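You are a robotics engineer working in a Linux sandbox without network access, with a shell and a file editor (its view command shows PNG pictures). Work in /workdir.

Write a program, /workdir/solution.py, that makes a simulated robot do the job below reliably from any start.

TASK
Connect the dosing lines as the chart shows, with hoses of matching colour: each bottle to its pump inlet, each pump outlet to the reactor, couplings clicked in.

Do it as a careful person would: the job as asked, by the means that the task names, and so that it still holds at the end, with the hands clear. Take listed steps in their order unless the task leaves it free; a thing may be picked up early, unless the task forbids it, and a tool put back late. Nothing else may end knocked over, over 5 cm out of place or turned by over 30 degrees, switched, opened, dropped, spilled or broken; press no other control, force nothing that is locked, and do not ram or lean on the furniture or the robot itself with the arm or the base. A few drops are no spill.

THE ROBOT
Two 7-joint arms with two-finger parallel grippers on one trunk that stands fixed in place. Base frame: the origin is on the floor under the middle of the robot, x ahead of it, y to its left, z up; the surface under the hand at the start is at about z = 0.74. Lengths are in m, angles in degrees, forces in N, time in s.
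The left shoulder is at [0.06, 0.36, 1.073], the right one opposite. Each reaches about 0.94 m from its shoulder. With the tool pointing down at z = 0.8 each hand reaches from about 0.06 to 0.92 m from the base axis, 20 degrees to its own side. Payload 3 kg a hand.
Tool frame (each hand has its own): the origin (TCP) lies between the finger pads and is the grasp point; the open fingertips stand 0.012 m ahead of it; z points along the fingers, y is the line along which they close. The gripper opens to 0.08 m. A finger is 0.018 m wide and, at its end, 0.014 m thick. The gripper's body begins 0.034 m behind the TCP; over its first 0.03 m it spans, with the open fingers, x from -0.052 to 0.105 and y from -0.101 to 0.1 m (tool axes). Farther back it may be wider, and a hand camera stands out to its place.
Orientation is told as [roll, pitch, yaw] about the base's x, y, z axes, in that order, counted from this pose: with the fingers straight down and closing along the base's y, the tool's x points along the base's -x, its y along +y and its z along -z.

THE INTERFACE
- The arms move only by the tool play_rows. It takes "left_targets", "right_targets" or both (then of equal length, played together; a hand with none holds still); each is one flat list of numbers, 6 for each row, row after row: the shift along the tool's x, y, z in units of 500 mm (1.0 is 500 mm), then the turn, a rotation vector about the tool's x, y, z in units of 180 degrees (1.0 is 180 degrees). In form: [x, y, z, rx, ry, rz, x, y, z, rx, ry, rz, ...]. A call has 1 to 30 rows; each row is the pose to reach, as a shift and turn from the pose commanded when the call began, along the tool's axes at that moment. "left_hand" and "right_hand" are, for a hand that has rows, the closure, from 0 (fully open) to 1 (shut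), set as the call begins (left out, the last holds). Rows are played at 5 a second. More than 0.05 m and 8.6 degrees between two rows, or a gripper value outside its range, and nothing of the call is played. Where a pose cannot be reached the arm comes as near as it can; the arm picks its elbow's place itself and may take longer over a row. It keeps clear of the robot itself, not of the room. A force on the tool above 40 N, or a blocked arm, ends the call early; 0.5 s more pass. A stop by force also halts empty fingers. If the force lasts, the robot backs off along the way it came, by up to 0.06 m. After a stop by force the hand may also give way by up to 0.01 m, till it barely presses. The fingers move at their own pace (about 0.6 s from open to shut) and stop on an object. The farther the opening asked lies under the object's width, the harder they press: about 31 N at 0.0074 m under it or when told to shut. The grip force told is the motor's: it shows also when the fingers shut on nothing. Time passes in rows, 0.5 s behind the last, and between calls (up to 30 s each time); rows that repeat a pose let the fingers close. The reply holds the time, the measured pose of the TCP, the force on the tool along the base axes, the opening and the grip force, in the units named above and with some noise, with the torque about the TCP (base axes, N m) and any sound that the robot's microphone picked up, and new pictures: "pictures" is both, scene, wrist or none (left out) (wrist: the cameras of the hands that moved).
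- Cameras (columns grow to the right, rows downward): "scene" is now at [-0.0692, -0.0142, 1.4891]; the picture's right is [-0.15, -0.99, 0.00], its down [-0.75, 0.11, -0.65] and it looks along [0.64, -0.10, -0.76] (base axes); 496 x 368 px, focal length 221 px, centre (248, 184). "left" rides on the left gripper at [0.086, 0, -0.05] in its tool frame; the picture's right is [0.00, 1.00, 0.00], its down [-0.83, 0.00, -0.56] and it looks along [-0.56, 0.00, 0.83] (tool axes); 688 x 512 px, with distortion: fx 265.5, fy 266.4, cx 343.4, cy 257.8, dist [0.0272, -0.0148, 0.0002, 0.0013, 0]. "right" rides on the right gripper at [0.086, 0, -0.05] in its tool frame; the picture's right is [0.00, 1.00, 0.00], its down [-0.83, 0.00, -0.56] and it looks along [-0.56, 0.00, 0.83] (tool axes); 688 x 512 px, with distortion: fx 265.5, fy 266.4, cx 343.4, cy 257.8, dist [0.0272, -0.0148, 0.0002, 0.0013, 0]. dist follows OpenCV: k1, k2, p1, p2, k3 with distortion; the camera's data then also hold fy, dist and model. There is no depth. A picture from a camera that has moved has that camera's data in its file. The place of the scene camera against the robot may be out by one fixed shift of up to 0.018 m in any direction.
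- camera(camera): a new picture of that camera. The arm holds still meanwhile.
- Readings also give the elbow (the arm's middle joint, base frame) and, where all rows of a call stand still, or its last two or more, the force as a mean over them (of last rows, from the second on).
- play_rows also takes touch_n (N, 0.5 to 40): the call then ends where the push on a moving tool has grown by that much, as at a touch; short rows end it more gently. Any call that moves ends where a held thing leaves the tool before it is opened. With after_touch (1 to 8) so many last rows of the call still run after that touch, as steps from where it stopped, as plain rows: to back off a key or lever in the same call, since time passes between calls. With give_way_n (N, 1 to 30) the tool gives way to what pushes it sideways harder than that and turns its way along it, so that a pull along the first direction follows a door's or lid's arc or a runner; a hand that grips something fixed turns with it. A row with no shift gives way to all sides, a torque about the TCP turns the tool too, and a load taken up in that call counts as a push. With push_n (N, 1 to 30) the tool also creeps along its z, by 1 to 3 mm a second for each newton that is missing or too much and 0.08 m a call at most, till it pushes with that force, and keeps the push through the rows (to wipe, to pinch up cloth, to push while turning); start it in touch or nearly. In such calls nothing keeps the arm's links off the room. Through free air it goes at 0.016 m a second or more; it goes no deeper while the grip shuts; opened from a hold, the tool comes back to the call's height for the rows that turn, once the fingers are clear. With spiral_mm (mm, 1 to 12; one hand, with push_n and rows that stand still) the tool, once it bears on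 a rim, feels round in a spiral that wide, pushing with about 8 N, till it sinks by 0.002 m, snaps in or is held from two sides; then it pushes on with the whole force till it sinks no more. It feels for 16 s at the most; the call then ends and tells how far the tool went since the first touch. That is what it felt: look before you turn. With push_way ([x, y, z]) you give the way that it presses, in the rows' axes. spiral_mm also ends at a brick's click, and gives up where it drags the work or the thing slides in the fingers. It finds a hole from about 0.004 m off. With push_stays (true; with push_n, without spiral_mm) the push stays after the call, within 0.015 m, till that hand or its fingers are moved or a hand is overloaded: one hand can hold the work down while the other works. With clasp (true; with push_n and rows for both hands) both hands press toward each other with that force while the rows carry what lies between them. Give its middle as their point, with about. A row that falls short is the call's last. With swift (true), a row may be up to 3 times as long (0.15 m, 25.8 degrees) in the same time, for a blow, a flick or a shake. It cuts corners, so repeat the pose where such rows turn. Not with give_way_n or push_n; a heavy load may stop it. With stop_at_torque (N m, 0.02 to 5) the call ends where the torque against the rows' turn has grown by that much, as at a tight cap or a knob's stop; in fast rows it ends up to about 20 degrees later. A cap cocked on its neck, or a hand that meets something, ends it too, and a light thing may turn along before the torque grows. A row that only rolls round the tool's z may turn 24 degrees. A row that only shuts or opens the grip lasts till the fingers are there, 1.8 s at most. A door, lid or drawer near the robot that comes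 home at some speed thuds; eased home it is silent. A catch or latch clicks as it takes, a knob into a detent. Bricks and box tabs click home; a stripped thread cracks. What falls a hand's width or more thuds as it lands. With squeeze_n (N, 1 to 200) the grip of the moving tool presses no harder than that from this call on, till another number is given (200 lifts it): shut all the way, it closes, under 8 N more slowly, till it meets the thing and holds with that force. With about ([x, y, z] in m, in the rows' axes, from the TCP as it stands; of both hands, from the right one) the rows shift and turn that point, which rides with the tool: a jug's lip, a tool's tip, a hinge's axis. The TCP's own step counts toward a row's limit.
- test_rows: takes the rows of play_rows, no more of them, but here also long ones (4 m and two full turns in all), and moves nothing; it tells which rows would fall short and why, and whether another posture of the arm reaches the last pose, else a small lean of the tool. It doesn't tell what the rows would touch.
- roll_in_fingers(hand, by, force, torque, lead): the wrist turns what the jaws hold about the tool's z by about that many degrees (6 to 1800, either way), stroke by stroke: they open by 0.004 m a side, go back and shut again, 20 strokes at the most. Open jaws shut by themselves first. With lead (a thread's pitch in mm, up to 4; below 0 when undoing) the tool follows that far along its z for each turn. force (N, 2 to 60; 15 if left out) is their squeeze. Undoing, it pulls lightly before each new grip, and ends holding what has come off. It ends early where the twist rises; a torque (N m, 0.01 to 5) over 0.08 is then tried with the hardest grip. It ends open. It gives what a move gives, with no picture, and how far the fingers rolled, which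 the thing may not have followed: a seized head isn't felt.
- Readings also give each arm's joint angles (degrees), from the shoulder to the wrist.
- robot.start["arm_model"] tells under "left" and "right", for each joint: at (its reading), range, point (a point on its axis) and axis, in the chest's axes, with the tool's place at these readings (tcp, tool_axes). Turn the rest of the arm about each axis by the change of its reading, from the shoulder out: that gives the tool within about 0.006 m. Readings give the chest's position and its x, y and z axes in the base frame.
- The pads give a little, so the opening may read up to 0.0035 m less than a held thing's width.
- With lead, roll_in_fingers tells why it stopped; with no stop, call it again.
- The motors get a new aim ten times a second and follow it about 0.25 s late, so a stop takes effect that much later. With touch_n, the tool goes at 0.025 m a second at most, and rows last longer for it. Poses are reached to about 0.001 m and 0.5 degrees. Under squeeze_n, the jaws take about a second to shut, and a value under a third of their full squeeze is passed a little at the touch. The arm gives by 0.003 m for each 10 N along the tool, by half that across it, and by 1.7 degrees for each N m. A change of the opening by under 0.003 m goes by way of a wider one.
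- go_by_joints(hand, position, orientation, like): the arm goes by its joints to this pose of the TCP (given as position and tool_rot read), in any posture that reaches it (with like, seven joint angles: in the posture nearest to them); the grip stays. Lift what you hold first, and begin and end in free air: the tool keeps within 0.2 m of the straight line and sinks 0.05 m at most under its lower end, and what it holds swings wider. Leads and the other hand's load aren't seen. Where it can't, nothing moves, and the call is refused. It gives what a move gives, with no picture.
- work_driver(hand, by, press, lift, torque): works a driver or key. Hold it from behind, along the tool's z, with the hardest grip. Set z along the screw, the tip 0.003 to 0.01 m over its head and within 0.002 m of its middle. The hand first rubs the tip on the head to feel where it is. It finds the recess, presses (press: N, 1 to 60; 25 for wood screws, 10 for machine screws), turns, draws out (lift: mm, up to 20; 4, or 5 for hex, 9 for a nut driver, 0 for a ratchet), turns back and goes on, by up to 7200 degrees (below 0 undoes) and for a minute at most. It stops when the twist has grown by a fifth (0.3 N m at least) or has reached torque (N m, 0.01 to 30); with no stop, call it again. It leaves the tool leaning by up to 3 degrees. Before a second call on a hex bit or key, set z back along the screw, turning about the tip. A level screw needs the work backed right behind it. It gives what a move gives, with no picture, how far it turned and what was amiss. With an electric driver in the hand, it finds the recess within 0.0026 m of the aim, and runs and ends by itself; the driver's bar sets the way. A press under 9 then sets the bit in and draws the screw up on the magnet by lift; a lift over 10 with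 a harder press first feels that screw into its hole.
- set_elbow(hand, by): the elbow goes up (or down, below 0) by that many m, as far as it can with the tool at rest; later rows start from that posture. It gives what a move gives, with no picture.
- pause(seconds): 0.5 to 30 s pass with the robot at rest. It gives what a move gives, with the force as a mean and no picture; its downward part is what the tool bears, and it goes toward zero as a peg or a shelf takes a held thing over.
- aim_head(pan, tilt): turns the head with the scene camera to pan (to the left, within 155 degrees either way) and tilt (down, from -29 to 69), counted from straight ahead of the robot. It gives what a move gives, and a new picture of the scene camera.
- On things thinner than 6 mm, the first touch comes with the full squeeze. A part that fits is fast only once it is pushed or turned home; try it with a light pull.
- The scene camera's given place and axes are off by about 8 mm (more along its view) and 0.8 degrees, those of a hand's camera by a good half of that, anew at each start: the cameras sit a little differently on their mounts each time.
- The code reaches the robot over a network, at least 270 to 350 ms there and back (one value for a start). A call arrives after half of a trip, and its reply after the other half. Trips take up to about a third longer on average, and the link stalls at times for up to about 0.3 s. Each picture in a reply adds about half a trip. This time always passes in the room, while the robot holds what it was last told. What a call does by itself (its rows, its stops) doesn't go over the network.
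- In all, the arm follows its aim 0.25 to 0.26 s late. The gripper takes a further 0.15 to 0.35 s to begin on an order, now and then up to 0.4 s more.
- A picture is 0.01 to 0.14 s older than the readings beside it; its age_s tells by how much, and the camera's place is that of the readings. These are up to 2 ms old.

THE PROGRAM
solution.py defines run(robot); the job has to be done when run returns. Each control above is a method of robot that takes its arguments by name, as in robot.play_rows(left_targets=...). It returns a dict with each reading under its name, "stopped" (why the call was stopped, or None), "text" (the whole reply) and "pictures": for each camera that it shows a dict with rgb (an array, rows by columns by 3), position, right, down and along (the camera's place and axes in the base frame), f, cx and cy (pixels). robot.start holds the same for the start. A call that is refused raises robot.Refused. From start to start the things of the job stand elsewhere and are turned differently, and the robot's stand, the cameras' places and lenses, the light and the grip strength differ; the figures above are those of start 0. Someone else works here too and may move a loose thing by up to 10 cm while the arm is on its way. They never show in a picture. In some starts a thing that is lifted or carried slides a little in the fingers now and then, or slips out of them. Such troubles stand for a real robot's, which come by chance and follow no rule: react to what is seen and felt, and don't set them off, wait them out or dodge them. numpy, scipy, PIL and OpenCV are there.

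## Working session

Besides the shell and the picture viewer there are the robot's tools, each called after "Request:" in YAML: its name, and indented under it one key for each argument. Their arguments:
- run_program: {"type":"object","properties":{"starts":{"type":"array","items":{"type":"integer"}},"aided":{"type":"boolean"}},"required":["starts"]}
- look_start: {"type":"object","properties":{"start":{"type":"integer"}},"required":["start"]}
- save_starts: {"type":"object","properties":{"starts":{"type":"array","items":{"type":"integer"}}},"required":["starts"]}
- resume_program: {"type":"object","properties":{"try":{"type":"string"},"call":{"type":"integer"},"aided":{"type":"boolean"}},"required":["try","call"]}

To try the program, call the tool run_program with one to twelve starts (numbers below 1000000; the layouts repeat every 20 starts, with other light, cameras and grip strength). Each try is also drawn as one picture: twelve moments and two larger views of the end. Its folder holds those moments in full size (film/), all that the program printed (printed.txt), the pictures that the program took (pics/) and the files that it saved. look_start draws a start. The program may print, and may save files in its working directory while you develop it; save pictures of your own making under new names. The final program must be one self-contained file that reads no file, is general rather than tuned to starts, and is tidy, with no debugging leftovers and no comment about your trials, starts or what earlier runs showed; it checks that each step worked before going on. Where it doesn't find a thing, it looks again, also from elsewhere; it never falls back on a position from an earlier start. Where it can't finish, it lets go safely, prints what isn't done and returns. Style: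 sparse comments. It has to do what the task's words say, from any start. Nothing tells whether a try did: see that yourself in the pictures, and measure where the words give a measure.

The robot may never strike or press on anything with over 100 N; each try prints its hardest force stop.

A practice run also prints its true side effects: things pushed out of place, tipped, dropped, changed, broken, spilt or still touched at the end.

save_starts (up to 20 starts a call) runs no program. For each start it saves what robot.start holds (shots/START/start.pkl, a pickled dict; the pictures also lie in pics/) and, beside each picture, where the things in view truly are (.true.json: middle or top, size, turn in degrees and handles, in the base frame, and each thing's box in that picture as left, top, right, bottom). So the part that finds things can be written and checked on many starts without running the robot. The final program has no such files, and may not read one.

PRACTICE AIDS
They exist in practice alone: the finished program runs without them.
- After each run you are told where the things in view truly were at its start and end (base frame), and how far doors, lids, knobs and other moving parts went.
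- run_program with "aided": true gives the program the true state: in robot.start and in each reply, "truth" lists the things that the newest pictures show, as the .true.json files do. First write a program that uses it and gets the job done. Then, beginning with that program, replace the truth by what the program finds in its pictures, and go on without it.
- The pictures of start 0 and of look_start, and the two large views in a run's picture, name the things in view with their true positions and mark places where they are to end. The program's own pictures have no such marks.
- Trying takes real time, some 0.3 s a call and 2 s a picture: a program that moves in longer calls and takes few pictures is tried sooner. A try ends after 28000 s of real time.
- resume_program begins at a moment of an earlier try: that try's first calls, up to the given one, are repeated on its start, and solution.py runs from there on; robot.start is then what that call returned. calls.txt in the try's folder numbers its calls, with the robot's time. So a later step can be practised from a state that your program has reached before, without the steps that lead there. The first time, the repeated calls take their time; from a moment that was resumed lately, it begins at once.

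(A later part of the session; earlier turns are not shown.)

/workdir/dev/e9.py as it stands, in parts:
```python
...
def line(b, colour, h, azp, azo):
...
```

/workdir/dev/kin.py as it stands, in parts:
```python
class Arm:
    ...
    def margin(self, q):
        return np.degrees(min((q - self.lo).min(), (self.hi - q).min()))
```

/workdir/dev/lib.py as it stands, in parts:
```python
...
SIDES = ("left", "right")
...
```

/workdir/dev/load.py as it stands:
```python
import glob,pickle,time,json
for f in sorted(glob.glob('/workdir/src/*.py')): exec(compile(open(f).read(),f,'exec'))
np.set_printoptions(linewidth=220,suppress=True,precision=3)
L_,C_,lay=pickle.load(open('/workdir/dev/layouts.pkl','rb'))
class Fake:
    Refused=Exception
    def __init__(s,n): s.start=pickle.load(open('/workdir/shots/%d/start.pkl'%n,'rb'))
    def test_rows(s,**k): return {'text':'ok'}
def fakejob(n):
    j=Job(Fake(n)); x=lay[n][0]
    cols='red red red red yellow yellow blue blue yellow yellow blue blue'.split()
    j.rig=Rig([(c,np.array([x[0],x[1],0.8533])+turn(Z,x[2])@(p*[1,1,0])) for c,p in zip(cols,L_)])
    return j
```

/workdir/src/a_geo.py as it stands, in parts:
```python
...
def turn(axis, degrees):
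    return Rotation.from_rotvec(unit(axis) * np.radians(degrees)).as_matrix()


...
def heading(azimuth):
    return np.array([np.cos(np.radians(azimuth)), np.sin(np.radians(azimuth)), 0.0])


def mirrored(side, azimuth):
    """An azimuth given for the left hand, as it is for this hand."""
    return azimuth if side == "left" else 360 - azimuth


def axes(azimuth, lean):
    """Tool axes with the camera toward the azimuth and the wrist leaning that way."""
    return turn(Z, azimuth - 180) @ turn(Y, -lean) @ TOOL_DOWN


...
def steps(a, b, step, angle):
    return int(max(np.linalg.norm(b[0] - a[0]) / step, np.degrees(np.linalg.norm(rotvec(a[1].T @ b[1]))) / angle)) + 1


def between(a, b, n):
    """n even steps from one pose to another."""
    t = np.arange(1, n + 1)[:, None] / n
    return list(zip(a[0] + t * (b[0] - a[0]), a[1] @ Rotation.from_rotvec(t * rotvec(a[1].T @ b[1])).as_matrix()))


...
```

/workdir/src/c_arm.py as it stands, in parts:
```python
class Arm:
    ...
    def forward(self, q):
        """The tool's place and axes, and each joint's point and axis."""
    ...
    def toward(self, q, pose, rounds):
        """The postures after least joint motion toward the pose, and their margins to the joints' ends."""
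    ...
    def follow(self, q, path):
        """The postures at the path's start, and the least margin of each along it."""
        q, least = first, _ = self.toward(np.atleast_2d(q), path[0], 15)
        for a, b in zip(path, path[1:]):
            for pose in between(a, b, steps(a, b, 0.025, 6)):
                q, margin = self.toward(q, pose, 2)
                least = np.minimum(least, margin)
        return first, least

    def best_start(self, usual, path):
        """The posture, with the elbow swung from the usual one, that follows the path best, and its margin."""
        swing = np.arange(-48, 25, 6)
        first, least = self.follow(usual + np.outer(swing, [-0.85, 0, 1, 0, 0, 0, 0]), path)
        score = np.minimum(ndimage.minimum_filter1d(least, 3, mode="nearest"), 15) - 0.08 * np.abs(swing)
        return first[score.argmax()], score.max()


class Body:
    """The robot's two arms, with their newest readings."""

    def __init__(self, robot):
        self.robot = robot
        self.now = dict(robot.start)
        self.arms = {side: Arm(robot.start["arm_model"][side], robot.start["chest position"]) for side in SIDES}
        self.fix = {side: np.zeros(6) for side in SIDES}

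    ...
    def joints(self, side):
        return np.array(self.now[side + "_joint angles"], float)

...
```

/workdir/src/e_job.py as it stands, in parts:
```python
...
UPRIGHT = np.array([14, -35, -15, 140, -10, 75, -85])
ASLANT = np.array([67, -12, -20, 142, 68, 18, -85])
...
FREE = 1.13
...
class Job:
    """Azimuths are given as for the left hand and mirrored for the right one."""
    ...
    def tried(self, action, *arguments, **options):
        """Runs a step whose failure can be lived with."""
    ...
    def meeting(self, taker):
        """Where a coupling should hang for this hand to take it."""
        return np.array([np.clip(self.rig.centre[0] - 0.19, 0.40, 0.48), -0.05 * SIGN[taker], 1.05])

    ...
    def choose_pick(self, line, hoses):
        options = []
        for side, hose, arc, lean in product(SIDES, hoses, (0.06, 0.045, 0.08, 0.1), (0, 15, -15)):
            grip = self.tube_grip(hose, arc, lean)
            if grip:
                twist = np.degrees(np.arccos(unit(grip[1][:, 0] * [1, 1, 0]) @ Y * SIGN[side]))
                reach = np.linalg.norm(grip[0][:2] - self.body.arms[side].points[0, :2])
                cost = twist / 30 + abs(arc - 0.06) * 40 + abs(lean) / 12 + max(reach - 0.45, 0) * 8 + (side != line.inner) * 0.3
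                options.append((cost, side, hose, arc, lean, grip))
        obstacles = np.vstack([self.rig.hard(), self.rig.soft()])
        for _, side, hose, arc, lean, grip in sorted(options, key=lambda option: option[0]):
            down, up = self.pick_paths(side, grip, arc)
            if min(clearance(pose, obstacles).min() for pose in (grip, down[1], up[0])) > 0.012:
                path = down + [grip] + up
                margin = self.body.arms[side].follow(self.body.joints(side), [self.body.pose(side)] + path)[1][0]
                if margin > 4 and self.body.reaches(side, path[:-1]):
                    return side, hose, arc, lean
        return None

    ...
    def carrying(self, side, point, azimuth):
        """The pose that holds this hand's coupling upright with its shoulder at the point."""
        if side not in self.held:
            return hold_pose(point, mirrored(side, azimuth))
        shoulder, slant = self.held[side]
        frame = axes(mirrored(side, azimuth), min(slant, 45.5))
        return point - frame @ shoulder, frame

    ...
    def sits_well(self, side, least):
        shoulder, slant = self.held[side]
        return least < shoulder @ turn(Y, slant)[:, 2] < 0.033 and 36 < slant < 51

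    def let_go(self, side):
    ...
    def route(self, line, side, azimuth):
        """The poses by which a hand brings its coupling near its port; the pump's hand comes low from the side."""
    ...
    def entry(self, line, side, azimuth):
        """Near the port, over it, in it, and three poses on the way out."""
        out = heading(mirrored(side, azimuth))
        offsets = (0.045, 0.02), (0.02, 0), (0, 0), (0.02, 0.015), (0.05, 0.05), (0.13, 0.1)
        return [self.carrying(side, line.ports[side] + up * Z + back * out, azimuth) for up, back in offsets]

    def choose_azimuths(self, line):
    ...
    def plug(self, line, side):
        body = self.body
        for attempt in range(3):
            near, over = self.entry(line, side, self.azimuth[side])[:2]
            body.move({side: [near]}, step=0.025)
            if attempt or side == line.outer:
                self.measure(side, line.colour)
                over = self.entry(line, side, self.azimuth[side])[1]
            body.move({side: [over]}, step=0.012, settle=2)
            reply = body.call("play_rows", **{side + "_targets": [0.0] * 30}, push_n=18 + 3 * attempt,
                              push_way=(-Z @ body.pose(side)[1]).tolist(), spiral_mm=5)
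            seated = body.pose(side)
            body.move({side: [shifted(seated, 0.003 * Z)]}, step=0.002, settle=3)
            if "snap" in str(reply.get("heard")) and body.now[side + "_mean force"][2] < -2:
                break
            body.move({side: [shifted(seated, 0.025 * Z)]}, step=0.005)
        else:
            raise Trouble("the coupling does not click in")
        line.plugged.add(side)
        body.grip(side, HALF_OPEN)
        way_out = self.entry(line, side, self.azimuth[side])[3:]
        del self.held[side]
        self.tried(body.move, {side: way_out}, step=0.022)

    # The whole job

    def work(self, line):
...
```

```bash
cd /workdir && cat > dev/t22.py <<'E'
exec(open('dev/load.py').read())
def trace(arm,q,path):
    q,least=arm.toward(q,path[0],15); out=[least]; Q=[q]
    for a,b in zip(path,path[1:]):
        least=np.full(len(q),99.)
        for pose in between(a,b,steps(a,b,0.025,6)):
            q,m=arm.toward(q,pose,2); least=np.minimum(least,m)
        out.append(least); Q.append(q)
    return np.array(out).T,np.array(Q)
for n,k,az in ((10,0,155),(10,0,160),(7,0,155),(12,4,140)):
    j=fakejob(n); line=j.rig.lines[k]; side=line.inner; print(n,line,side,az)
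    path=[j.carrying(side,j.meeting(side),105)]+j.route(line,side,az)+j.entry(line,side,az)
    sw=np.arange(-66,50,8)
    M,Q=trace(j.body.arms[side],ASLANT+np.outer(sw,[-0.85,0,1,0,0,0,0]),path)
    for s,m,q0,q in zip(sw,M,Q[0],Q[6]):
        el=j.body.arms[side].forward(q[None])[2][0,3]
        print('  ',s,m.round().astype(int),q0.round().astype(int),q.round().astype(int),el)
E
python3 dev/t22.py
```

```text
10 blue line on the left of the pump right 155
   -66 [ 26  22  -2 -24 -23 -22 -23 -23 -25 -26] [ 89 -18 -37 148  43   9 -65] [ 154  -63 -108  129   50  -56  -81] [ 0.358 -0.42   1.192]
   -58 [ 26  22  -1 -24 -23 -22 -23 -23 -25 -25] [ 89 -18 -37 148  43   9 -65] [ 154  -63 -108  129   50  -56  -81] [ 0.358 -0.42   1.193]
   -50 [ 26  22 -11 -25 -24 -23 -23 -24 -26 -27] [ 89 -18 -36 148  44   9 -66] [ 153  -65 -107  128   50  -56  -82] [ 0.359 -0.423  1.187]
   -42 [ 27  22 -34 -27 -26 -25 -25 -26 -28 -30] [ 88 -18 -35 147  45   9 -67] [ 153  -67 -106  128   50  -58  -84] [ 0.362 -0.428  1.176]
   -34 [ 27  22 -36 -38 -39 -39 -37 -38 -38 -54] [ 87 -18 -34 147  46  10 -68] [ 201  -24 -176  117  195    5 -196] [ 0.246 -0.281  1.33 ]
   -26 [27 23 21 28 35 34 30 31 31  0] [ 84 -17 -31 147  49  11 -69] [  91   41  -57  125  134   19 -101] [ 0.125 -0.117  1.281]
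   -18 [28 23 23 26 29 29 25 26 24 -1] [ 80 -16 -27 146  52  12 -72] [  82   35  -49  123  139   14 -112] [ 0.152 -0.145  1.301]
   -10 [28 24 24 19 23 23 20 20 17 -8] [ 75 -16 -22 146  55  13 -74] [  75   31  -42  121  144   10 -121] [ 0.17  -0.166  1.311]
   -2 [ 29  24  24  13  16  17  15  15  10 -17] [ 69 -15 -16 145  58  14 -76] [  68   29  -35  120  149    8 -130] [ 0.184 -0.182  1.317]
   6 [ 29  25  24   8  11  11  10   9   5 -29] [ 62 -14 -10 145  61  15 -78] [  61   27  -30  119  154    7 -138] [ 0.195 -0.196  1.321]
   14 [ 29  25  24   2   5   5   4   4  -1 -38] [ 55 -14  -3 145  63  17 -79] [  56   26  -25  118  160    6 -146] [ 0.204 -0.208  1.324]
   22 [ 30  25  25  -3  -1   0  -1  -1  -5 -60] [ 48 -14   3 144  65  18 -81] [  51   25  -20  117  165    5 -154] [ 0.212 -0.219  1.325]
   30 [ 30  25  25  -8  -6  -5  -6  -6 -10 -67] [ 41 -14  10 144  67  20 -82] [  46   25  -16  117  170    4 -161] [ 0.219 -0.229  1.327]
   38 [ 30  25  25 -13 -11 -10 -10 -11 -14 -68] [ 34 -15  17 144  69  21 -83] [  42   24  -13  116  174    4 -167] [ 0.224 -0.238  1.328]
   46 [ 30  25  25 -17 -16 -15 -15 -15 -18 -66] [ 27 -15  23 144  71  23 -84] [  38   24  -10  116  179    4 -173] [ 0.229 -0.247  1.328]
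10 blue line on the left of the pump right 160
   -66 [ 26  22  -2 -29 -27 -27 -27 -28 -30 -32] [ 89 -18 -37 148  43   9 -65] [ 156  -64 -109  127   51  -60  -77] [ 0.362 -0.407  1.189]
   -58 [ 26  22  -1 -29 -27 -27 -27 -27 -30 -31] [ 89 -18 -37 148  43   9 -65] [ 156  -64 -109  127   51  -60  -77] [ 0.361 -0.407  1.189]
   -50 [ 26  22 -11 -30 -28 -28 -27 -28 -31 -33] [ 89 -18 -36 148  44   9 -66] [ 156  -65 -108  127   50  -60  -78] [ 0.363 -0.41   1.183]
   -42 [ 27  22 -34 -32 -30 -30 -29 -30 -33 -36] [ 88 -18 -35 147  45   9 -67] [ 155  -68 -107  126   50  -62  -80] [ 0.366 -0.415  1.172]
   -34 [ 27  22 -36 -50 -51 -49 -45 -47 -50 -85] [ 87 -18 -34 147  46  10 -68] [ 204  -23 -180  119  209    6 -206] [ 0.241 -0.277  1.332]
   -26 [27 23 21 28 32 31 28 28 28 17] [ 84 -17 -31 147  49  11 -69] [ 90  42 -55 123 136  14 -98] [ 0.127 -0.115  1.278]
   -18 [28 23 23 20 23 23 20 20 18 12] [ 80 -16 -27 146  52  12 -72] [  81   36  -47  120  144    9 -112] [ 0.154 -0.142  1.297]
   -10 [28 24 24 11 14 14 13 12  8  2] [ 75 -16 -22 146  55  13 -74] [  74   32  -41  119  151    6 -125] [ 0.172 -0.162  1.307]
   -2 [29 24 24  3  5  6  5  4  0 -7] [ 69 -15 -16 145  58  14 -76] [  68   30  -36  117  159    5 -136] [ 0.185 -0.177  1.313]
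   6 [ 29  25  24  -5  -2  -2  -2  -3  -7 -15] [ 62 -14 -10 145  61  15 -78] [  63   29  -32  116  166    4 -146] [ 0.196 -0.19   1.317]
   14 [ 29  25  24 -12 -10  -9  -9 -10 -14 -24] [ 55 -14  -3 145  63  17 -79] [  58   27  -28  116  173    3 -155] [ 0.204 -0.202  1.32 ]
   22 [ 30  25  25 -18 -16 -15 -15 -16 -21 -33] [ 48 -14   3 144  65  18 -81] [  54   26  -25  116  179    3 -163] [ 0.211 -0.213  1.323]
   30 [ 30  25  25 -24 -23 -22 -20 -22 -27 -44] [ 41 -14  10 144  67  20 -82] [  50   26  -22  116  184    3 -171] [ 0.216 -0.222  1.325]
   38 [ 30  25  25 -30 -28 -27 -26 -27 -32 -91] [ 34 -15  17 144  69  21 -83] [  46   25  -19  116  190    3 -178] [ 0.221 -0.232  1.326]
   46 [ 30  25  25 -34 -33 -32 -30 -31 -37 -90] [ 27 -15  23 144  71  23 -84] [  42   24  -15  116  194    4 -184] [ 0.226 -0.24   1.328]
7 blue line on the left of the pump right 155
   -66 [ 26  22  12 -18 -16 -17 -18 -18 -18 -17] [ 89 -18 -37 148  43   9 -65] [ 140  -60 -106  137   46  -51  -82] [ 0.33  -0.483  1.209]
   -58 [ 26  22  12 -18 -16 -17 -18 -18 -18 -17] [ 89 -18 -37 148  43   9 -65] [ 140  -60 -107  137   46  -51  -82] [ 0.33  -0.483  1.21 ]
   -50 [ 26  22  13 -18 -17 -17 -18 -19 -19 -18] [ 89 -18 -36 148  44   9 -66] [ 140  -61 -106  137   46  -51  -83] [ 0.331 -0.485  1.206]
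   -42 [ 27  22  13 -20 -19 -19 -20 -20 -20 -20] [ 88 -18 -35 147  45   9 -67] [ 139  -63 -105  137   47  -53  -84] [ 0.333 -0.489  1.198]
   -34 [ 27  22  14 -22 -21 -21 -21 -22 -23 -22] [ 87 -18 -34 147  46  10 -68] [ 139  -66 -104  136   47  -54  -87] [ 0.335 -0.495  1.185]
   -26 [  27   23   16 -117  -14  -17  -18  -17  -13  -15] [ 84 -17 -31 147  49  11 -69] [ 179  -21 -160  123  182    6 -192] [ 0.246 -0.336  1.341]
   -18 [ 28  23  18  20  31  30  27  28  26 -33] [ 80 -16 -27 146  52  12 -72] [  81   31  -55  131  137   21 -117] [ 0.159 -0.168  1.318]
   -10 [ 28  24  18  20  27  27  24  24  21 -20] [ 75 -16 -22 146  55  13 -74] [  72   26  -46  129  140   17 -125] [ 0.176 -0.196  1.33 ]
   -2 [ 28  24  18  19  23  23  21  21  17 -12] [ 69 -15 -16 146  58  14 -76] [  64   24  -38  128  143   14 -132] [ 0.188 -0.216  1.336]
   6 [29 25 18 17 20 20 17 17 14 -4] [ 62 -14 -10 145  61  15 -78] [  56   22  -31  127  147   12 -138] [ 0.197 -0.231  1.34 ]
   14 [29 25 18 14 17 17 14 14 12  4] [ 55 -14  -3 145  63  17 -79] [  49   21  -25  126  150   11 -144] [ 0.205 -0.245  1.342]
   22 [30 25 18 11 14 13 11 11 10 10] [ 48 -14   4 144  65  18 -81] [  43   20  -19  126  153   10 -149] [ 0.212 -0.257  1.343]
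   30 [30 25 18  9 11 10  8  8  8  9] [ 41 -14  10 144  67  20 -82] [  36   20  -13  125  156    9 -154] [ 0.217 -0.268  1.344]
   38 [30 25 18  6  8  6  4  5  5  8] [ 34 -15  17 144  69  21 -83] [  30   19   -7  125  160    8 -159] [ 0.222 -0.278  1.344]
   46 [30 26 18  4  5  3  1  1  3  7] [ 27 -15  23 144  71  23 -84] [  24   19   -2  124  163    8 -165] [ 0.227 -0.288  1.344]
12 red line on the right of the pump left 140
   -66 [ 26  28   9  28  30  29  26  27  27 -23] [ 89 -18 -37 148  43   9 -65] [ 110   39  -61  131  138   20 -106] [0.048 0.121 1.295]
   -58 [ 26  28   7  28  31  29  26  27  27 -22] [ 89 -18 -37 148  43   9 -65] [ 111   39  -61  131  138   20 -106] [0.047 0.12  1.294]
   -50 [ 26  28  17  27  29  28  25  26  25 -24] [ 89 -18 -36 148  44   9 -66] [ 109   37  -60  130  139   19 -108] [0.054 0.125 1.299]
   -42 [ 27  28  30  24  27  27  24  24  22 -27] [ 88 -18 -35 147  45   9 -67] [ 107   35  -57  130  140   18 -111] [0.065 0.131 1.306]
   -34 [ 27  28  34  21  24  24  21  22  18 -30] [ 87 -18 -34 147  46  10 -68] [ 103   32  -54  129  143   16 -116] [0.078 0.14  1.314]
   -26 [ 27  29  34  16  19  20  18  18  13 -33] [ 84 -17 -31 147  49  10 -69] [  98   29  -49  128  146   13 -123] [0.095 0.151 1.322]
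   -18 [ 28  29  34  10  13  14  13  12   6 -35] [ 80 -16 -27 146  52  12 -72] [  91   27  -43  127  151   11 -131] [0.113 0.164 1.329]
   -10 [ 28  30  34   4   8   9   8   7   0 -73] [ 75 -16 -22 146  55  13 -74] [  85   24  -38  126  156   10 -139] [0.128 0.176 1.334]
   -2 [ 28  30  34  -1   3   4   4   3  -5 -75] [ 69 -15 -16 146  58  14 -76] [  78   23  -32  125  160    9 -146] [0.141 0.186 1.337]
   6 [ 29  30  34  -5  -2  -1  -1  -2  -9 -72] [ 62 -14 -10 145  61  15 -78] [  72   22  -27  124  165    8 -153] [0.152 0.195 1.34 ]
   14 [ 29  30  34  -9  -7  -5  -5  -6 -13 -68] [ 55 -14  -3 145  63  17 -79] [  67   21  -22  124  169    7 -160] [0.162 0.204 1.341]
   22 [ 30  31  34 -13 -11  -9  -9 -10 -16 -63] [ 48 -14   4 144  65  18 -81] [  61   20  -17  124  173    7 -165] [0.17  0.211 1.342]
   30 [ 30  31  34 -16 -14 -13 -13 -14 -18 -58] [ 41 -14  10 144  67  20 -82] [  56   20  -13  124  177    7 -171] [0.177 0.218 1.343]
   38 [ 30  31  34 -19 -18 -17 -16 -17 -20 -53] [ 34 -15  17 144  69  21 -83] [  52   20   -9  124  180    7 -175] [0.183 0.225 1.344]
   46 [ 30  31  34 -21 -20 -20 -19 -19 -22 -49] [ 27 -15  23 144  71  23 -84] [  48   19   -6  124  183    7 -180] [0.189 0.231 1.344]
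```

```bash
cd /workdir && python3 - <<'E'
s=open('src/c_arm.py').read()
a=s.index('    def best_start')
b=s.index('class Body')
s=s[:a]+'''    def best_start(self, usual, path):
        """The posture, with the elbow swung from the usual one, that follows the path best, and its margin."""
        starts = self.toward(usual[None].astype(float), path[0], 15)[0]
        for _ in range(9):
            ends = self.toward(starts[[0, -1]] + np.outer([-5, 5], [-1, 0, 1, 0, 0, 0, 0]), path[0], 3)[0]
            starts = np.vstack([ends[0], starts, ends[1]])
        least = ndimage.minimum_filter1d(self.follow(starts, path), 3, mode="nearest")
        score = np.minimum(least, 15) - 0.4 * np.abs(np.arange(-9, 10))
        return starts[score.argmax()], score.max()


'''+s[b:]
s=s.replace('''        """The postures at the path's start, and the least margin of each along it."""
        q, least = first, _ = self.toward(np.atleast_2d(q), path[0], 15)
''','''        """The least margin along the path for each posture at its start."""
        q, least = self.toward(np.atleast_2d(q), path[0], 2)
''').replace("        return first, least\n","        return least\n")
open('src/c_arm.py','w').write(s)
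s=open('src/e_job.py').read()
s=s.replace("[self.body.pose(side)] + path)[1][0]","[self.body.pose(side)] + path)[0]")
open('src/e_job.py','w').write(s)
E
cat > dev/t22.py <<'E'
exec(open('dev/load.py').read())
def end(arm,q,path):
    q=q[None]
    for a,b in zip(path,path[1:]):
        for pose in between(a,b,steps(a,b,0.025,6)): q,m=arm.toward(q,pose,2)
    return q[0]
for n in (10,7,12,0,16,14):
  j=fakejob(n)
  for k,line in enumerate(j.rig.lines):
    side=line.inner; arm=j.body.arms[side]; P=line.ports[side]
    for az in ((155,160),(155,160),(145,160),(145,160),(140,160),(140,160))[k]:
        path=[j.carrying(side,j.meeting(side),105)]+j.route(line,side,az)+j.entry(line,side,az)[:-1]
        q0,m=arm.best_start(ASLANT,path); q=end(arm,q0,path); out=heading(mirrored(side,az))
        row=''
        for up,back,daz,lean in ((.13,.1,0,44),(.15,.07,-20,44),(.15,.07,-20,25),(.15,.07,0,20),(.15,.1,-30,25),(.15,.05,0,44)):
            a=(P+(up+0.025)*Z+back*out,axes(mirrored(side,az+daz),lean)); b=(a[0]*[1,1,0]+1.13*Z,axes(mirrored(side,az+daz*1.5),lean))
            row+=' %4d/%4d'%(arm.follow(q,[path[-1],a])[0],arm.follow(q,[path[-1],a,b])[0])
        print(n,k,side[0],az,'m %3d'%m,q0.round().astype(int)[[0,2,4]],q.round().astype(int),row)
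E
python3 dev/t22.py
```

```text
10 0 r 155 m  13 [ 79 -26  52] [  92   21  -57  131  141    7 -121]     0/ -39   22/  22 -113/-113 -272/-272  -54/ -54   22/ -38
10 0 r 160 m   8 [ 79 -26  52] [  93   23  -57  129  148    4 -122]    11/ -17   16/  16 -201/-201  -85/ -85 -115/-115   16/   4
10 1 l 155 m  13 [ 83 -30  50] [ 98  46 -46 110  71   1 -24]    34/  33   33/  33   34/  34   11/  11   34/  34   34/  34
10 1 l 160 m  13 [ 86 -33  47] [105  53 -56 110  68   7 -11]    40/  33   37/  37   40/  40   32/  32   40/  40   40/  40
10 2 r 145 m  13 [ 79 -26  52] [  96    8  -62  139  146    9 -142]   -23/ -25  -23/ -23 -123/-123 -253/-253 -108/-108    5/   5
10 2 r 160 m -20 [ 79 -26  52] [ 106   17  -70  135  173    3 -150]   -10/ -23  -40/ -41  -28/ -30  -19/ -21  -37/ -37   -9/ -11
10 3 l 145 m  15 [ 67 -14  59] [ 81  34 -23 104 127 -10 -99]    13/  -2    4/  -8  -41/ -41  -43/ -49  -47/ -47    5/  -7
10 3 l 160 m   5 [ 91 -38  42] [115  53 -59 117  69   6  -8]    31/  22   36/  31   39/  38   32/  32   39/  28   39/  34
10 4 r 140 m   5 [58 -6 62] [  56   -3  -22  146  158    8 -162]     6/   5  -30/ -30 -148/-148 -161/-161 -106/-106    6/   4
10 4 r 160 m -41 [ 94 -42  36] [152 -49 -98 155  56 -68 -55]   -35/ -42  -34/ -34  -34/ -39  -34/ -46  -34/ -40  -34/ -36
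10 5 l 140 m  15 [ 67 -14  59] [  92   30  -34  110  143   -5 -116]    18/   1    2/   2  -62/ -62  -52/ -52  -28/ -30   11/  -1
10 5 l 160 m   8 [ 63 -10  60] [ 96  41 -34  97 146 -23 -98]     2/ -12   10/  -1  -13/ -27  -26/ -42   -9/ -23   -1/ -13
7 0 r 155 m  14 [ 71 -19  57] [  74    9  -49  136  146    8 -141]   -11/ -13   18/  18  -93/ -93 -208/-208  -48/ -48   18/  -5
7 0 r 160 m   9 [ 79 -26  52] [  92   16  -64  136  147    8 -132]   -12/ -87   14/ -12 -139/-139 -266/-266  -90/ -90   -6/ -37
7 1 l 155 m  15 [ 67 -14  59] [101  58 -53  98  59  11  -3]    41/  41   41/  41   41/  41   41/  41   41/  41   41/  41
7 1 l 160 m  15 [ 67 -14  59] [104  63 -59  97  57  15   7]    36/  36   36/  36   36/  36   36/  36   36/  36   36/  36
7 2 r 145 m  15 [ 67 -14  59] [  64   -2  -39  146  140   10 -149]    23/   0   10/  10  -69/ -69 -172/-172  -44/ -44   20/  -4
7 2 r 160 m -27 [ 67 -14  59] [  62   -1  -41  143  191    6 -190]   -70/ -83  -27/ -27  -27/ -27 -281/-281  -27/ -27  -84/-146
7 3 l 145 m  15 [ 67 -14  59] [ 97  45 -40 106  67   0 -26]    33/  32   32/  32   33/  33   12/  12   33/  33   33/  33
7 3 l 160 m  15 [ 67 -14  59] [114  62 -62 104  58  15  10]    36/  32   36/  36   36/  36   36/  36   36/  36   36/  36
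7 4 r 140 m  15 [ 67 -14  59] [  60  -11  -35  154  142    9 -157]    17/  -2  -37/ -37  -98/ -98  -89/ -89 -164/-164   19/  -1
7 4 r 160 m -34 [35 17 69] [  11   -9   14  152  193    8 -188]   -29/ -29  -28/ -28  -28/ -28  -39/ -39  -28/ -28  -32/ -32
7 5 l 140 m  15 [ 67 -14  59] [ 95  37 -30 111  75  -7 -41]    26/  20   26/  26   14/  14    3/   3   26/  26   26/  26
7 5 l 160 m  15 [ 67 -14  59] [123  63 -65 110  58  16  14]    28/  23   36/  33   36/  36   36/  36   36/  35   36/  33
12 0 l 155 m  14 [ 75 -23  55] [  86   28  -43  117  144   -2 -116]    19/   3   19/  19  -62/ -62  -67/ -67  -75/ -75   14/   0
12 0 l 160 m  13 [ 79 -26  52] [  90   31  -45  116  143   -5 -108]    18/   0    8/   8  -44/ -44  -72/ -72  -35/ -35   12/  -1
12 1 r 155 m  14 [ 71 -19  57] [  82   32  -35  109  142   -7 -111]    17/   0    4/  -5  -64/ -64  -56/ -56  -23/ -28   10/  -2
12 1 r 160 m  14 [ 75 -23  55] [  84   34  -36  107  141  -11 -104]    13/  -2   11/   0  -49/ -49  -58/ -58  -20/ -25    7/  -5
12 2 l 145 m  13 [ 83 -30  50] [ 101   22  -55  129  142    6 -120]     8/ -32   22/  22 -114/-114 -264/-264  -49/ -49   18/ -25
12 2 l 160 m   7 [ 86 -33  47] [ 107   32  -57  123  147   -4 -104]    17/   0   16/ -92  -61/ -61  -35/ -35  -28/ -28   13/   0
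12 3 r 145 m  13 [ 79 -26  52] [  95   25  -45  121  142    2 -117]    20/   4   21/  21 -133/-133  -63/ -63  -50/ -50   16/   2
12 3 r 160 m  13 [ 86 -33  47] [101  34 -47 115 140  -9 -96]    13/  -3  -10/ -14  -28/ -28  -70/ -70  -39/ -39    8/  -4
12 4 l 140 m   8 [ 86 -33  47] [ 116   17  -67  136  148    8 -130]   -28/ -94   16/  -5 -152/-152 -271/-271 -114/-114    0/ -24
12 4 l 160 m  -7 [ 86 -33  47] [ 120   32  -66  128  161   -5 -115]     2/ -10  -12/ -70  -24/ -24  -12/ -24  -22/ -29    2/   0
12 5 r 140 m  12 [ 86 -33  47] [ 111   23  -57  130  145    5 -120]     9/ -42   19/  19 -172/-172 -161/-161  -79/ -79   19/   1
12 5 r 160 m   7 [ 88 -36  44] [115  35 -56 121 147  -9 -97]    12/  -7   17/   4  -37/ -37  -26/ -27  -25/ -25    9/  -4
0 0 r 155 m  15 [ 66 -20  60] [  59   26  -31  116  119    6 -106]    31/ -10   39/  39    0/   0  -22/ -22   22/  22   33/  33
0 0 r 160 m  15 [ 66 -20  60] [  60   28  -31  114  124    2 -106]    24/ -54   35/  35  -30/ -30  -70/ -70    0/   0   27/  27
0 1 l 155 m  15 [ 66 -20  60] [ 82  55 -44  92  63   9 -20]    42/  42   42/  42   42/  42   30/  30   42/  42   42/  42
0 1 l 160 m  15 [ 66 -20  60] [ 87  59 -51  91  60  12  -8]    39/  39   39/  39   39/  39   39/  39   39/  39   39/  39
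0 2 r 145 m  15 [ 66 -20  60] [  60   17  -32  127  121   12 -119]    35/  28   39/  39   14/  14   -9/  -9   27/  27   37/  37
0 2 r 160 m  15 [ 66 -20  60] [  69   23  -38  121  143    2 -124]    19/   1   20/  20 -122/-122  -75/ -75  -41/ -41   16/   2
0 3 l 145 m  15 [ 66 -20  60] [ 75  42 -28 100  74   1 -48]    33/  33   33/  33   17/  17    6/   6   33/  33   33/  33
0 3 l 160 m  15 [ 66 -20  60] [ 95  56 -52 100  62   9  -8]    42/  42   40/  40   42/  42   37/  37   42/  42   42/  42
0 4 r 140 m  15 [ 66 -20  60] [  61   10  -32  135  124   13 -129]    28/  21   30/  30    0/   0  -38/ -38   20/  20   34/  29
0 4 r 160 m  13 [ 89 -42  53] [  96   24  -61  131  144    6 -118]    15/ -28   19/ -70 -190/-190 -154/-154 -105/-105   19/   5
0 5 l 140 m  15 [ 66 -20  60] [ 67  35 -13 104  91  -6 -74]    27/  27   27/  27  -25/ -25  -36/ -36    0/   0   27/  27
0 5 l 160 m  15 [ 66 -20  60] [104  54 -55 108  63   7  -6]    40/  35   37/  37   40/  40   37/  37   40/  40   40/  40
16 0 r 155 m  15 [ 67 -15  59] [  69   24  -35  119  135    3 -118]    24/ -30   28/  28  -68/ -68 -148/-148  -11/ -11   10/  -3
16 0 r 160 m  15 [ 67 -15  59] [  72   26  -38  117  142   -1 -119]    21/   4   21/  21 -104/-104  -70/ -70 -137/-137   14/   0
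16 1 l 155 m  15 [ 67 -15  59] [ 84  43 -38 107  69  -1 -31]    32/  32   32/  32   32/  32    0/   0   32/  32   32/  32
16 1 l 160 m  14 [ 71 -19  57] [ 93  49 -48 107  66   4 -18]    36/  36   35/  35   36/  36   26/  26   36/  36   36/  36
16 2 r 145 m  15 [ 67 -15  59] [  70   14  -35  130  136    8 -130]    27/ -90   27/  27  -20/ -20 -128/-128    2/   2   27/  20
16 2 r 160 m  13 [ 83 -30  50] [  97   27  -57  127  142    3 -110]    20/  -6   21/  20 -200/-200  -83/ -83 -130/-130   17/   3
16 3 l 145 m  15 [ 67 -15  59] [ 71  33 -18 104 114  -7 -92]    12/  -3   25/  25  -99/ -99  -88/ -88 -136/-136   -2/ -10
16 3 l 160 m  12 [ 89 -36  45] [104  49 -53 114  73   4 -19]    36/  30   35/  35   36/  36   17/  17   36/  36   36/  36
16 4 r 140 m  15 [ 67 -15  59] [  71    7  -35  137  143    8 -143]    21/   2   21/  21  -41/ -41 -158/-158  -12/ -12   21/  -4
16 4 r 160 m  -5 [ 83 -30  50] [ 110   24  -68  133  160    2 -127]     4/ -23  -59/ -59  -76/ -76  -25/ -25 -128/-128    4/   0
16 5 l 140 m  15 [ 67 -15  59] [  81   29  -27  110  133   -3 -112]    19/   2   29/  29  -70/ -70  -56/ -56 -100/-100   10/  -3
16 5 l 160 m  10 [58 -6 62] [ 87  39 -31  98 141 -20 -99]     5/  -9   12/   0  -14/ -29  -26/ -44  -10/ -25    0/ -11
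14 0 r 155 m  13 [ 79 -26  52] [  92   18  -60  134  142    9 -126]   -22/ -80   13/  13 -116/-116 -270/-270  -65/ -65   21/ -55
14 0 r 160 m   6 [ 79 -26  52] [  93   20  -60  132  150    5 -127]     7/ -35   14/ -86 -188/-188 -114/-114 -103/-103   14/   3
14 1 l 155 m  15 [ 67 -14  59] [100  50 -49 107  65   4 -15]    37/  35   35/  35   37/  37   29/  29   37/  37   37/  37
14 1 l 160 m  15 [ 67 -14  59] [105  56 -57 107  62   9  -3]    42/  36   39/  39   42/  42   40/  40   42/  42   42/  42
14 2 r 145 m  13 [ 75 -23  55] [  84    3  -53  141  149    8 -150]    -7/  -8  -12/ -20 -137/-137 -277/-277 -111/-111   14/   5
14 2 r 160 m -31 [ 79 -26  52] [ 105   10  -74  138  184    4 -169]   -22/ -28  -38/ -38  -38/ -38  -27/ -27  -20/ -20  -21/ -21
14 3 l 145 m  13 [ 83 -30  50] [ 87  36 -27 111  84  -8 -52]    25/  23   25/  25  -17/ -17  -16/ -16    7/   7   25/  25
14 3 l 160 m  12 [ 88 -36  44] [116  57 -61 113  66  10  -1]    32/  25   39/  37   41/  41   39/  39   41/  36   41/  36
14 4 r 140 m   9 [ 63 -10  60] [  59   -6  -27  149  153    8 -161]    10/   3 -116/-116 -259/-259  -66/ -66 -178/-178   10/   3
14 4 r 160 m -39 [ 94 -42  36] [145 -48 -96 159  54 -67 -55]   -34/ -42  -33/ -33  -33/ -38  -33/ -45  -33/ -40  -33/ -35
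14 5 l 140 m  15 [ 67 -14  59] [  90   33  -29  106  134   -8 -105]    15/   0    6/  -8  -51/ -51  -47/ -47  -44/ -44    8/  -5
14 5 l 160 m  10 [ 93 -40  39] [126  58 -65 119  67  11   3]    22/  16   35/  20   34/  28   34/  32   28/  18   31/  26
```

```bash
cd /workdir && python3 - <<'E'
s=open('src/c_arm.py').read()
s=s.replace('''    def best_start(''','''    def stiff_path(self, q, shift):
        """Poses that shift the tool while the wrist's three joints rest."""
        q, poses = q[None].copy(), []
        for _ in range(9):
            place, frame, points, hinges = self.forward(q)
            poses.append((place[0], frame[0]))
            q[0, :4] += np.degrees(np.linalg.pinv(np.cross(hinges[0, :4], place - points[0, :4]).T) @ shift / 8)
        return poses[2::2]

    def best_start(''')
open('src/c_arm.py','w').write(s)
s=open('src/e_job.py').read()
s=s.replace("(0.02, 0.015), (0.05, 0.05), (0.13, 0.1)","(0.02, 0.015), (0.05, 0.05)").replace("and three poses on the way out","and two poses on the way out")
open('src/e_job.py','w').write(s)
E
cat > dev/t22.py <<'E'
exec(open('dev/load.py').read())
def end(arm,q,path):
    q=q[None]
    for a,b in zip(path,path[1:]):
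        for pose in between(a,b,steps(a,b,0.025,6)): q,m=arm.toward(q,pose,2)
    return q[0]
def hull(arm,q0,q1):
    t=np.linspace(0,1,30)[:,None]; p,A,_,_=arm.forward(q0+t*(q1-q0))
    corners=np.array([[0,0,0.012],[0.0985,0,-0.052],[0,.1,-.04],[0,-.1,-.04],[.03,.1,-.11],[.03,-.1,-.11],[-.03,.1,-.11],[-.03,-.1,-.11]])
    return p[:,None]+corners@A.swapaxes(1,2)
for n in range(20):
  j=fakejob(n); row=''
  for k,line in enumerate(j.rig.lines):
    j.choose_azimuths(line)
    for side in (line.inner,line.outer):
        az=j.azimuth[side]; arm=j.body.arms[side]; P=line.ports[side]
        path=[j.carrying(side,j.meeting(side),105)]+j.route(line,side,az)+j.entry(line,side,az)
        q0,m=arm.best_start(ASLANT,path); q=end(arm,q0,path); out=heading(mirrored(side,az))
        lift=[path[-1]]+arm.stiff_path(q,0.2*Z+0.04*out)
        m2=arm.follow(q,lift)[0]; q2=end(arm,q,lift)
        home=(np.array([max(0.38, j.rig.centre[0] - 0.19), j.rig.centre[1] + 0.3 * SIGN[side], FREE]),axes(mirrored(side,90),-15))
        qh=arm.toward(UPRIGHT[None]*1.0,home,30)[0][0]
        low=hull(arm,q2,qh)[...,2].min()
        row+=' %s%3d %2d %2d %.2f'%('|' if side==line.inner else '',az,m,m2,low)
    line.plugged=set(SIDES)
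  print('%2d'%n,row,flush=True)
E
python3 dev/t22.py
```

```text
 0  |155 15 39 1.07  95 15 40 1.06 |165 15 34 0.99  95 14 50 1.05 |145 15 36 1.06  95 15 54 1.07 |165 15 37 0.97  55 14 52 1.11 |140 15 28 1.05  95 15 52 1.06 |165 14 36 0.94  95 14 54 1.06
 1  |160 14 20 1.08  95 10 24 1.04 |160 14 18 1.08  95 10 16 1.04 |145 14 18 1.07  55 10 54 1.08 |165 13 20 1.08  95 10 41 1.05 |140 13 20 1.05  95 10 35 1.04 |165  6 16 1.05  95 10 29 1.04
 2  |155 14 21 1.08  95 11 18 1.04 |160 15 20 1.08  95 11 25 1.03 |145 14 19 1.07  95 11 43 1.05 |165 13 17 1.09  55 11 54 1.07 |140 13 21 1.05  95 11 31 1.04 |165 10 17 1.07  95 11 37 1.04
 3  |160 13 22 1.08  95  9 22 1.04 |160 14 19 1.09  95  9 14 1.04 |145 13 19 1.07  55  9 54 1.08 |165 11 19 1.07  95  9 39 1.04 |140 10 17 1.05  95  9 34 1.04 |140 12 18 1.05  95  9 27 1.04
 4  |160 13 21 1.08  95  8 14 1.04 |160 14 19 1.09  95  9 21 1.04 |145 13 18 1.07  95  9 40 1.04 |165 12 20 1.07  55  8 54 1.07 |140  9 17 1.05  95  9 27 1.04 |145 11  4 1.12  95  9 32 1.04
 5  |155 14 19 1.08  95  9 15 1.04 |160 14 22 1.08  95  9 22 1.04 |145 13 22 1.06  95  9 40 1.05 |165 13 18 1.08  55  9 54 1.07 |140  8 16 1.06  95  9 27 1.04 |160  8 -20 1.07  95  9 33 1.04
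 6  |155 14 21 1.08  95 10 16 1.04 |160 14 20 1.08  95  9 23 1.04 |145 13 19 1.07  95 10 41 1.05 |165 13 17 1.09  55  9 54 1.07 |140 10 18 1.05  95 10 28 1.04 |165 11 15 1.07  95  9 35 1.04
 7  |155 14 17 1.06  95 11 26 1.05 |160 15 36 0.96  95  8 34 1.05 |145 15 17 1.05  95 11 47 1.06 |165 15 31 0.90  55  8 46 1.09 |140 15  8 1.04  95 11 36 1.05 |165 13 22 0.87  95  8 44 1.05
 8  |155 13 20 1.05  95 10 22 1.04 |165 14 34 0.93  95  8  9 1.04 |145 15 14 1.05  95 10 43 1.05 |165 13 26 0.89  55  7 48 1.08 |140 11 10 1.04  95 10 32 1.05 |165 12 17 0.86  95  7 40 1.06
 9  |155 14 20 1.08  95  9 22 1.04 |160 14 21 1.08  95  9 14 1.04 |145 13 19 1.07  55  9 54 1.08 |165 12 19 1.07  95  9 40 1.04 |140 10 17 1.05  95  9 33 1.04 |145 12 19 1.02  95  9 27 1.04
10  |155 13 22 1.06  95 10 20 1.04 |160 13 38 1.00  95  8 26 1.04 |145 13 17 1.06  95 10 43 1.05 |155  9 13 1.08  55  8 52 1.09 |135 15 15 1.05  95 10 31 1.05 |155 13 15 1.09  95  8 38 1.05
11  |155 14 22 1.08  95  9 22 1.04 |165 13 19 1.09  95  9 16 1.04 |145 13 20 1.07  55  9 54 1.08 |165 13 20 1.07  95  9 41 1.05 |140 11 18 1.05  95  9 33 1.04 |145 12 20 1.03  95  9 29 1.04
12  |155 14 19 1.08  95  9 21 1.04 |160 14 21 1.08  95  8 14 1.04 |145 13 21 1.06  55  9 54 1.08 |165 13 18 1.08  95  8 39 1.04 |135 13 17 1.06  95  9 33 1.04 |165  6 -6 1.06  95  8 27 1.03
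13  |155 13 23 1.08  95  8 14 1.04 |160 14 21 1.08  95  8 21 1.04 |145 13 21 1.06  95  8 39 1.04 |165 13 18 1.08  55  8 54 1.07 |135 13 21 1.05  95  8 27 1.04 |145 12 19 1.03  95  8 33 1.04
14  |155 13 21 1.06  95 10 22 1.04 |160 15 39 0.99  95  8 29 0.91 |145 13 14 1.06  95 10 44 1.05 |165 12 25 0.89  55  8 49 1.08 |140  9  9 1.04  95 10 32 1.05 |165  9 15 0.86  95  8 39 1.05
15  |155 15 29 1.07  95 15 27 1.04 |160 13 27 1.08  95 15 34 1.04 |145 15 28 1.07  95 15 52 1.06 |165 14 16 1.09  55 14 54 1.08 |145 13 20 1.07  95 15 39 1.05 |165 13 17 1.09  95 15 45 1.05
16  |155 15 28 1.07  95 15 28 1.05 |160 14 36 1.06  95 14 36 1.05 |145 15 27 1.06  95 15 52 1.06 |165  9 31 0.95  55 14 54 1.09 |145 13 20 1.05  95 15 39 1.05 |160 10 13 1.09  95 14 47 1.05
17  |155 15 34 1.07  95 15 34 1.05 |160 15 37 1.07  95 15 42 1.05 |145 15 37 1.06  95 15 54 1.06 |165 13 40 0.99  55 14 54 1.09 |145 15 21 1.06  95 15 47 1.06 |160  9 14 1.08  95 14 54 1.06
18  |155 15 28 1.07  95 15 33 1.04 |160 14 19 1.08  95 15 27 1.04 |145 15 28 1.07  55 15 54 1.08 |165 14 18 1.09  95 15 52 1.05 |145 13 19 1.07  95 15 44 1.05 |165 13 19 1.08  95 15 39 1.05
19  |155 14 19 1.08  95  9 21 1.04 |160 14 20 1.09  95  8 14 1.04 |145 13 21 1.06  55  8 54 1.08 |165 12 19 1.07  95  8 39 1.04 |135 13 17 1.06  95  9 32 1.04 |145 12 18 1.02  95  8 27 1.03
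```

```bash
cd /workdir && python3 - <<'E'
s=open('src/e_job.py').read()
s=s.replace('''        self.tried(body.move, {side: way_out}, step=0.022)
''','''        self.tried(body.move, {side: way_out}, step=0.022)
        away = 0.22 * Z + 0.04 * heading(mirrored(side, self.azimuth[side])) + 0.04 * SIGN[side] * Y
        self.tried(body.move, {side: body.arms[side].stiff_path(body.joints(side), away)}, step=0.035)
''')
open('src/e_job.py','w').write(s)
E
cat > dev/tail.py <<'E'


# ---- development only
import pickle, sys, time
np.set_printoptions(linewidth=250, suppress=True, precision=4)
_call, _n, _log = Body.call, [0], []


def _logged(self, control, **a):
    who = [f.f_code.co_name for f in (sys._getframe(k) for k in range(1, 5)) if f.f_code.co_name not in ("move", "tried", "<listcomp>", "wrapped")][:2]
    r = _call(self, control, **a)
    _n[0] += 1
    sides = [s for s in SIDES if s + "_targets" in a or s in (a.get("hand"), a.get("camera"))]
    if control != "camera":
        print("  #%d %.1f %s" % (_n[0], self.now["clock"], "/".join(who[::-1])), " ".join("%s %s q%s F%s g%.4f" % (s[0], np.round(self.now[s + "_position"], 3), np.round(self.joints(s)).astype(int), np.round(self.now[s + "_contact_force"]).astype(int), self.gap(s)) for s in sides),
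              r.get("heard") or "", (r.get("stopped") or "")[:150], [v for k, v in r.items() if "since the first" in k] or "", flush=True)
    _log.append((_n[0], control, who, {k: v for k, v in self.now.items() if k not in ("pictures", "arm_model", "text")}))
    return r


Body.call = _logged


def _true(job, colour, shoulder, axis):
    k = [t for t in job.body.now.get("truth", []) if t["name"] == colour + " coupling"]
    if not k:
        return ""
    t = min(k, key=lambda t: np.linalg.norm(np.array(t["centre"]) - shoulder))
    return "err %s true tilt %s" % (((shoulder - 0.006 * axis - t["centre"]) * 1000).round(1), t.get("tilt"))


def _wrap(cls, name, after):
    f = getattr(cls, name)

    def wrapped(self, *a, **k):
        r = f(self, *a, **k)
        after(self, r, *a)
        return r
    setattr(cls, name, wrapped)


def _measured(j, r, side, colour):
    p, A = j.body.pose(side)
    sh, sl = j.held[side]
    print("    held #%d" % _n[0], side, "s %.4f out %.4f slant %.1f" % (sh @ turn(Y, sl)[:, 2], -sh @ turn(Y, sl)[:, 0], sl), _true(j, colour, p + A @ sh, A @ turn(Y, sl)[:, 2]), "q", np.round(_q[-3:], 2))
    del _q[:]


_q, _fit = [], fit_coupling


def fit_coupling(*a):
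    r = _fit(*a)
    _q.append(r[1])
    return r


def _sighted(j, r, side, colour, *a):
    print("    sight #%d" % _n[0], r[0], "tilt %.1f" % np.degrees(np.arccos(-r[1][2, 2])), _true(j, colour, r[0], r[1][:, 2]), "q %.2f" % max(_q))
    del _q[:]


_wrap(Job, "measure", _measured)
_wrap(Job, "sight", _sighted)
_wrap(Job, "survey", lambda j, r: print("RIG", j.rig.centre, j.body.fix))
_wrap(Job, "choose_azimuths", lambda j, r, line: print("LINE", line, j.azimuth))
_wrap(Job, "choose_pick", lambda j, r, line, hoses: print("    pick #%d" % _n[0], [(h[0][:2].round(3).tolist(), len(h)) for h in hoses], r and (r[0], r[1][0], r[2:])))
_wrap(Arm, "best_start", lambda j, r, *a: sys._getframe(2).f_code.co_name == "hand_over" and print("    posture", r[0].round(), round(r[1])))


def run(robot):
    job = Job(robot)
    try:
        job.run()
    finally:
        pickle.dump((job.body.fix, job.rig and [(l.colour, l.outer, l.ports) for l in job.rig.lines], _log), open("log.pkl", "wb"))
E
cat > dev/build.sh <<'E'
#!/bin/sh
cd /workdir; cat src/*.py "$@" > solution.py; python3 -m py_compile solution.py && wc -l solution.py; rm -rf __pycache__
E
chmod +x dev/build.sh; dev/build.sh dev/tail.py
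```

```text
942 solution.py
```

Request:
run_program:
  starts: [12]
  aided: true

```text
start 12: the program crashed; ended at 169 s after 83 calls; force stops 1, the hardest at 40 N; side effects: dp blue hose0 a is still touched; dp blue hose0 b is still touched; picture: runs/016_start12/film.png
truly, at the start (base frame, m): red hose middle [0.303, 0.247, 0.75]; red coupling middle [0.3, 0.427, 0.754], turned 135.0 degrees; red coupling middle [0.305, 0.067, 0.754], turned 133.0 degrees; yellow hose middle [0.35, 0.248, 0.75]; yellow coupling middle [0.347, 0.428, 0.754], turned 135.0 degrees; yellow coupling middle [0.352, 0.068, 0.754], turned 133.0 degrees; blue hose middle [0.397, 0.248, 0.75]; blue coupling middle [0.394, 0.428, 0.754], turned 135.0 degrees; blue coupling middle [0.399, 0.068, 0.754], turned 133.0 degrees; yellow hose middle [0.3, -0.209, 0.75]; yellow coupling middle [0.296, -0.029, 0.754], turned 136.0 degrees; yellow coupling middle [0.305, -0.389, 0.754], turned 134.0 degrees; blue hose middle [0.347, -0.208, 0.75]; blue coupling middle [0.343, -0.028, 0.754], turned 136.0 degrees; blue coupling middle [0.352, -0.388, 0.754], turned 134.0 degrees; red hose middle [0.394, -0.207, 0.75]
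truly, at the end (base frame, m): red hose middle [0.303, 0.247, 0.75]; red coupling middle [0.3, 0.427, 0.754], turned 136.0 degrees; red coupling middle [0.305, 0.067, 0.754], turned 136.0 degrees; yellow hose middle [0.35, 0.248, 0.75]; yellow coupling middle [0.347, 0.428, 0.754], turned 137.0 degrees; yellow coupling middle [0.352, 0.068, 0.754], turned 137.0 degrees; blue hose middle [0.422, -0.14, 1.205]; blue coupling middle [0.418, -0.075, 1.114], turned -75.0 degrees; blue coupling middle [0.418, -0.227, 1.11], turned -92.0 degrees; yellow hose middle [0.3, -0.209, 0.75]; yellow coupling middle [0.296, -0.029, 0.754], turned 136.0 degrees; yellow coupling middle [0.305, -0.389, 0.754], turned 134.0 degrees; blue hose middle [0.347, -0.208, 0.75]; blue coupling middle [0.343, -0.028, 0.754], turned 136.0 degrees; blue coupling middle [0.352, -0.388, 0.754], turned 134.0 degrees; red hose middle [0.394, -0.207, 0.75]
0.6] true tilt 5 q [0.62]
  #70 142.4 plug/_logged l [ 0.583 -0.019  0.896] q[ 73  35 -29 109 122  -3 -94] F[0 0 0] g0.0150   
  #71 150.0 plug/_logged l [ 0.583 -0.02   0.872] q[ 81  41 -39 109 132   4 -98] F[-3  0  1] g0.0150 snap stopped in row 5 (left hand): the force on the tool passed its limit at 40 N (the readings are from after the stop); the commanded pose is now the mea [[0.0003, -0.0004, -0.0156]]
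  #72 151.8 plug/_logged l [ 0.583 -0.02   0.873] q[ 80  41 -38 109 132   4 -98] F[-3  0 -2] g0.0150   
  #73 153.6 plug/_logged l [ 0.583 -0.02   0.901] q[ 79  37 -37 110 127   1 -96] F[0 0 0] g0.0150 pop  
the coupling does not click in
  #74 156.6 rise/_logged l [ 0.583 -0.021  1.13 ] q[123  27 -88 123  49  17 -22] F[0 0 0] g0.0150 r [ 0.501 -0.198  1.129] q[ 48 -26 -35 139  30  52 -88] F[1 0 0] g0.0152   
  #75 160.0 carry/_logged l [ 0.416 -0.063  0.932] q[ 122   24  -72  137  106   34 -110] F[0 0 0] g0.0150 r [ 0.417 -0.231  1.057] q[ 39 -40 -31 162  26  42 -87] F[0 0 0] g0.0152   
    held #76 left s 0.0207 out 0.0095 slant 41.2 err [-0.3  1.4 -1.2] true tilt 2 q [0.81]
    held #77 right s 0.0262 out 0.0081 slant 40.1 err [0.4 3.  0.7] true tilt 3 q [0.72]
the coupling has slid in the left hand
  #78 163.3 rise/_logged l [ 0.416 -0.063  1.13 ] q[ 151   42 -115  134   83   57  -80] F[0 0 0] g0.0150 r [ 0.418 -0.231  1.13 ] q[ 36 -45 -26 155  23  52 -79] F[0 0 0] g0.0152   
  #79 165.9 carry/_logged l [ 0.415 -0.066  0.932] q[ 129   37  -80  138  110   45 -105] F[0 0 0] g0.0150 r [ 0.416 -0.231  1.056] q[ 39 -40 -32 162  26  42 -87] F[0 0 0] g0.0152   
    held #80 left s 0.0207 out 0.0095 slant 41.1 err [-0.5  0.2 -1. ] true tilt 2 q [0.82]
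    held #81 right s 0.0262 out 0.0078 slant 40.3 err [ 0.8  3.2 -0.1] true tilt 3 q [0.66]
the coupling has slid in the left hand
  #82 169.2 rise/_logged l [ 0.415 -0.064  1.128] q[ 153   40 -116  134   81   55  -79] F[ 0  0 -1] g0.0150 r [ 0.417 -0.232  1.13 ] q[ 36 -45 -27 155  23  52 -79] F[0 0 0] g0.0152   
Traceback (most recent call last):
  File "solution.py", line 940, in run
    job.run()
    ~~~~~~~^^
  File "solution.py", line 860, in run
    self.connect(line)
    ~~~~~~~~~~~~^^^^^^
  File "solution.py", line 855, in connect
    raise Trouble("gave up")
<run_path>.Trouble: gave up
```

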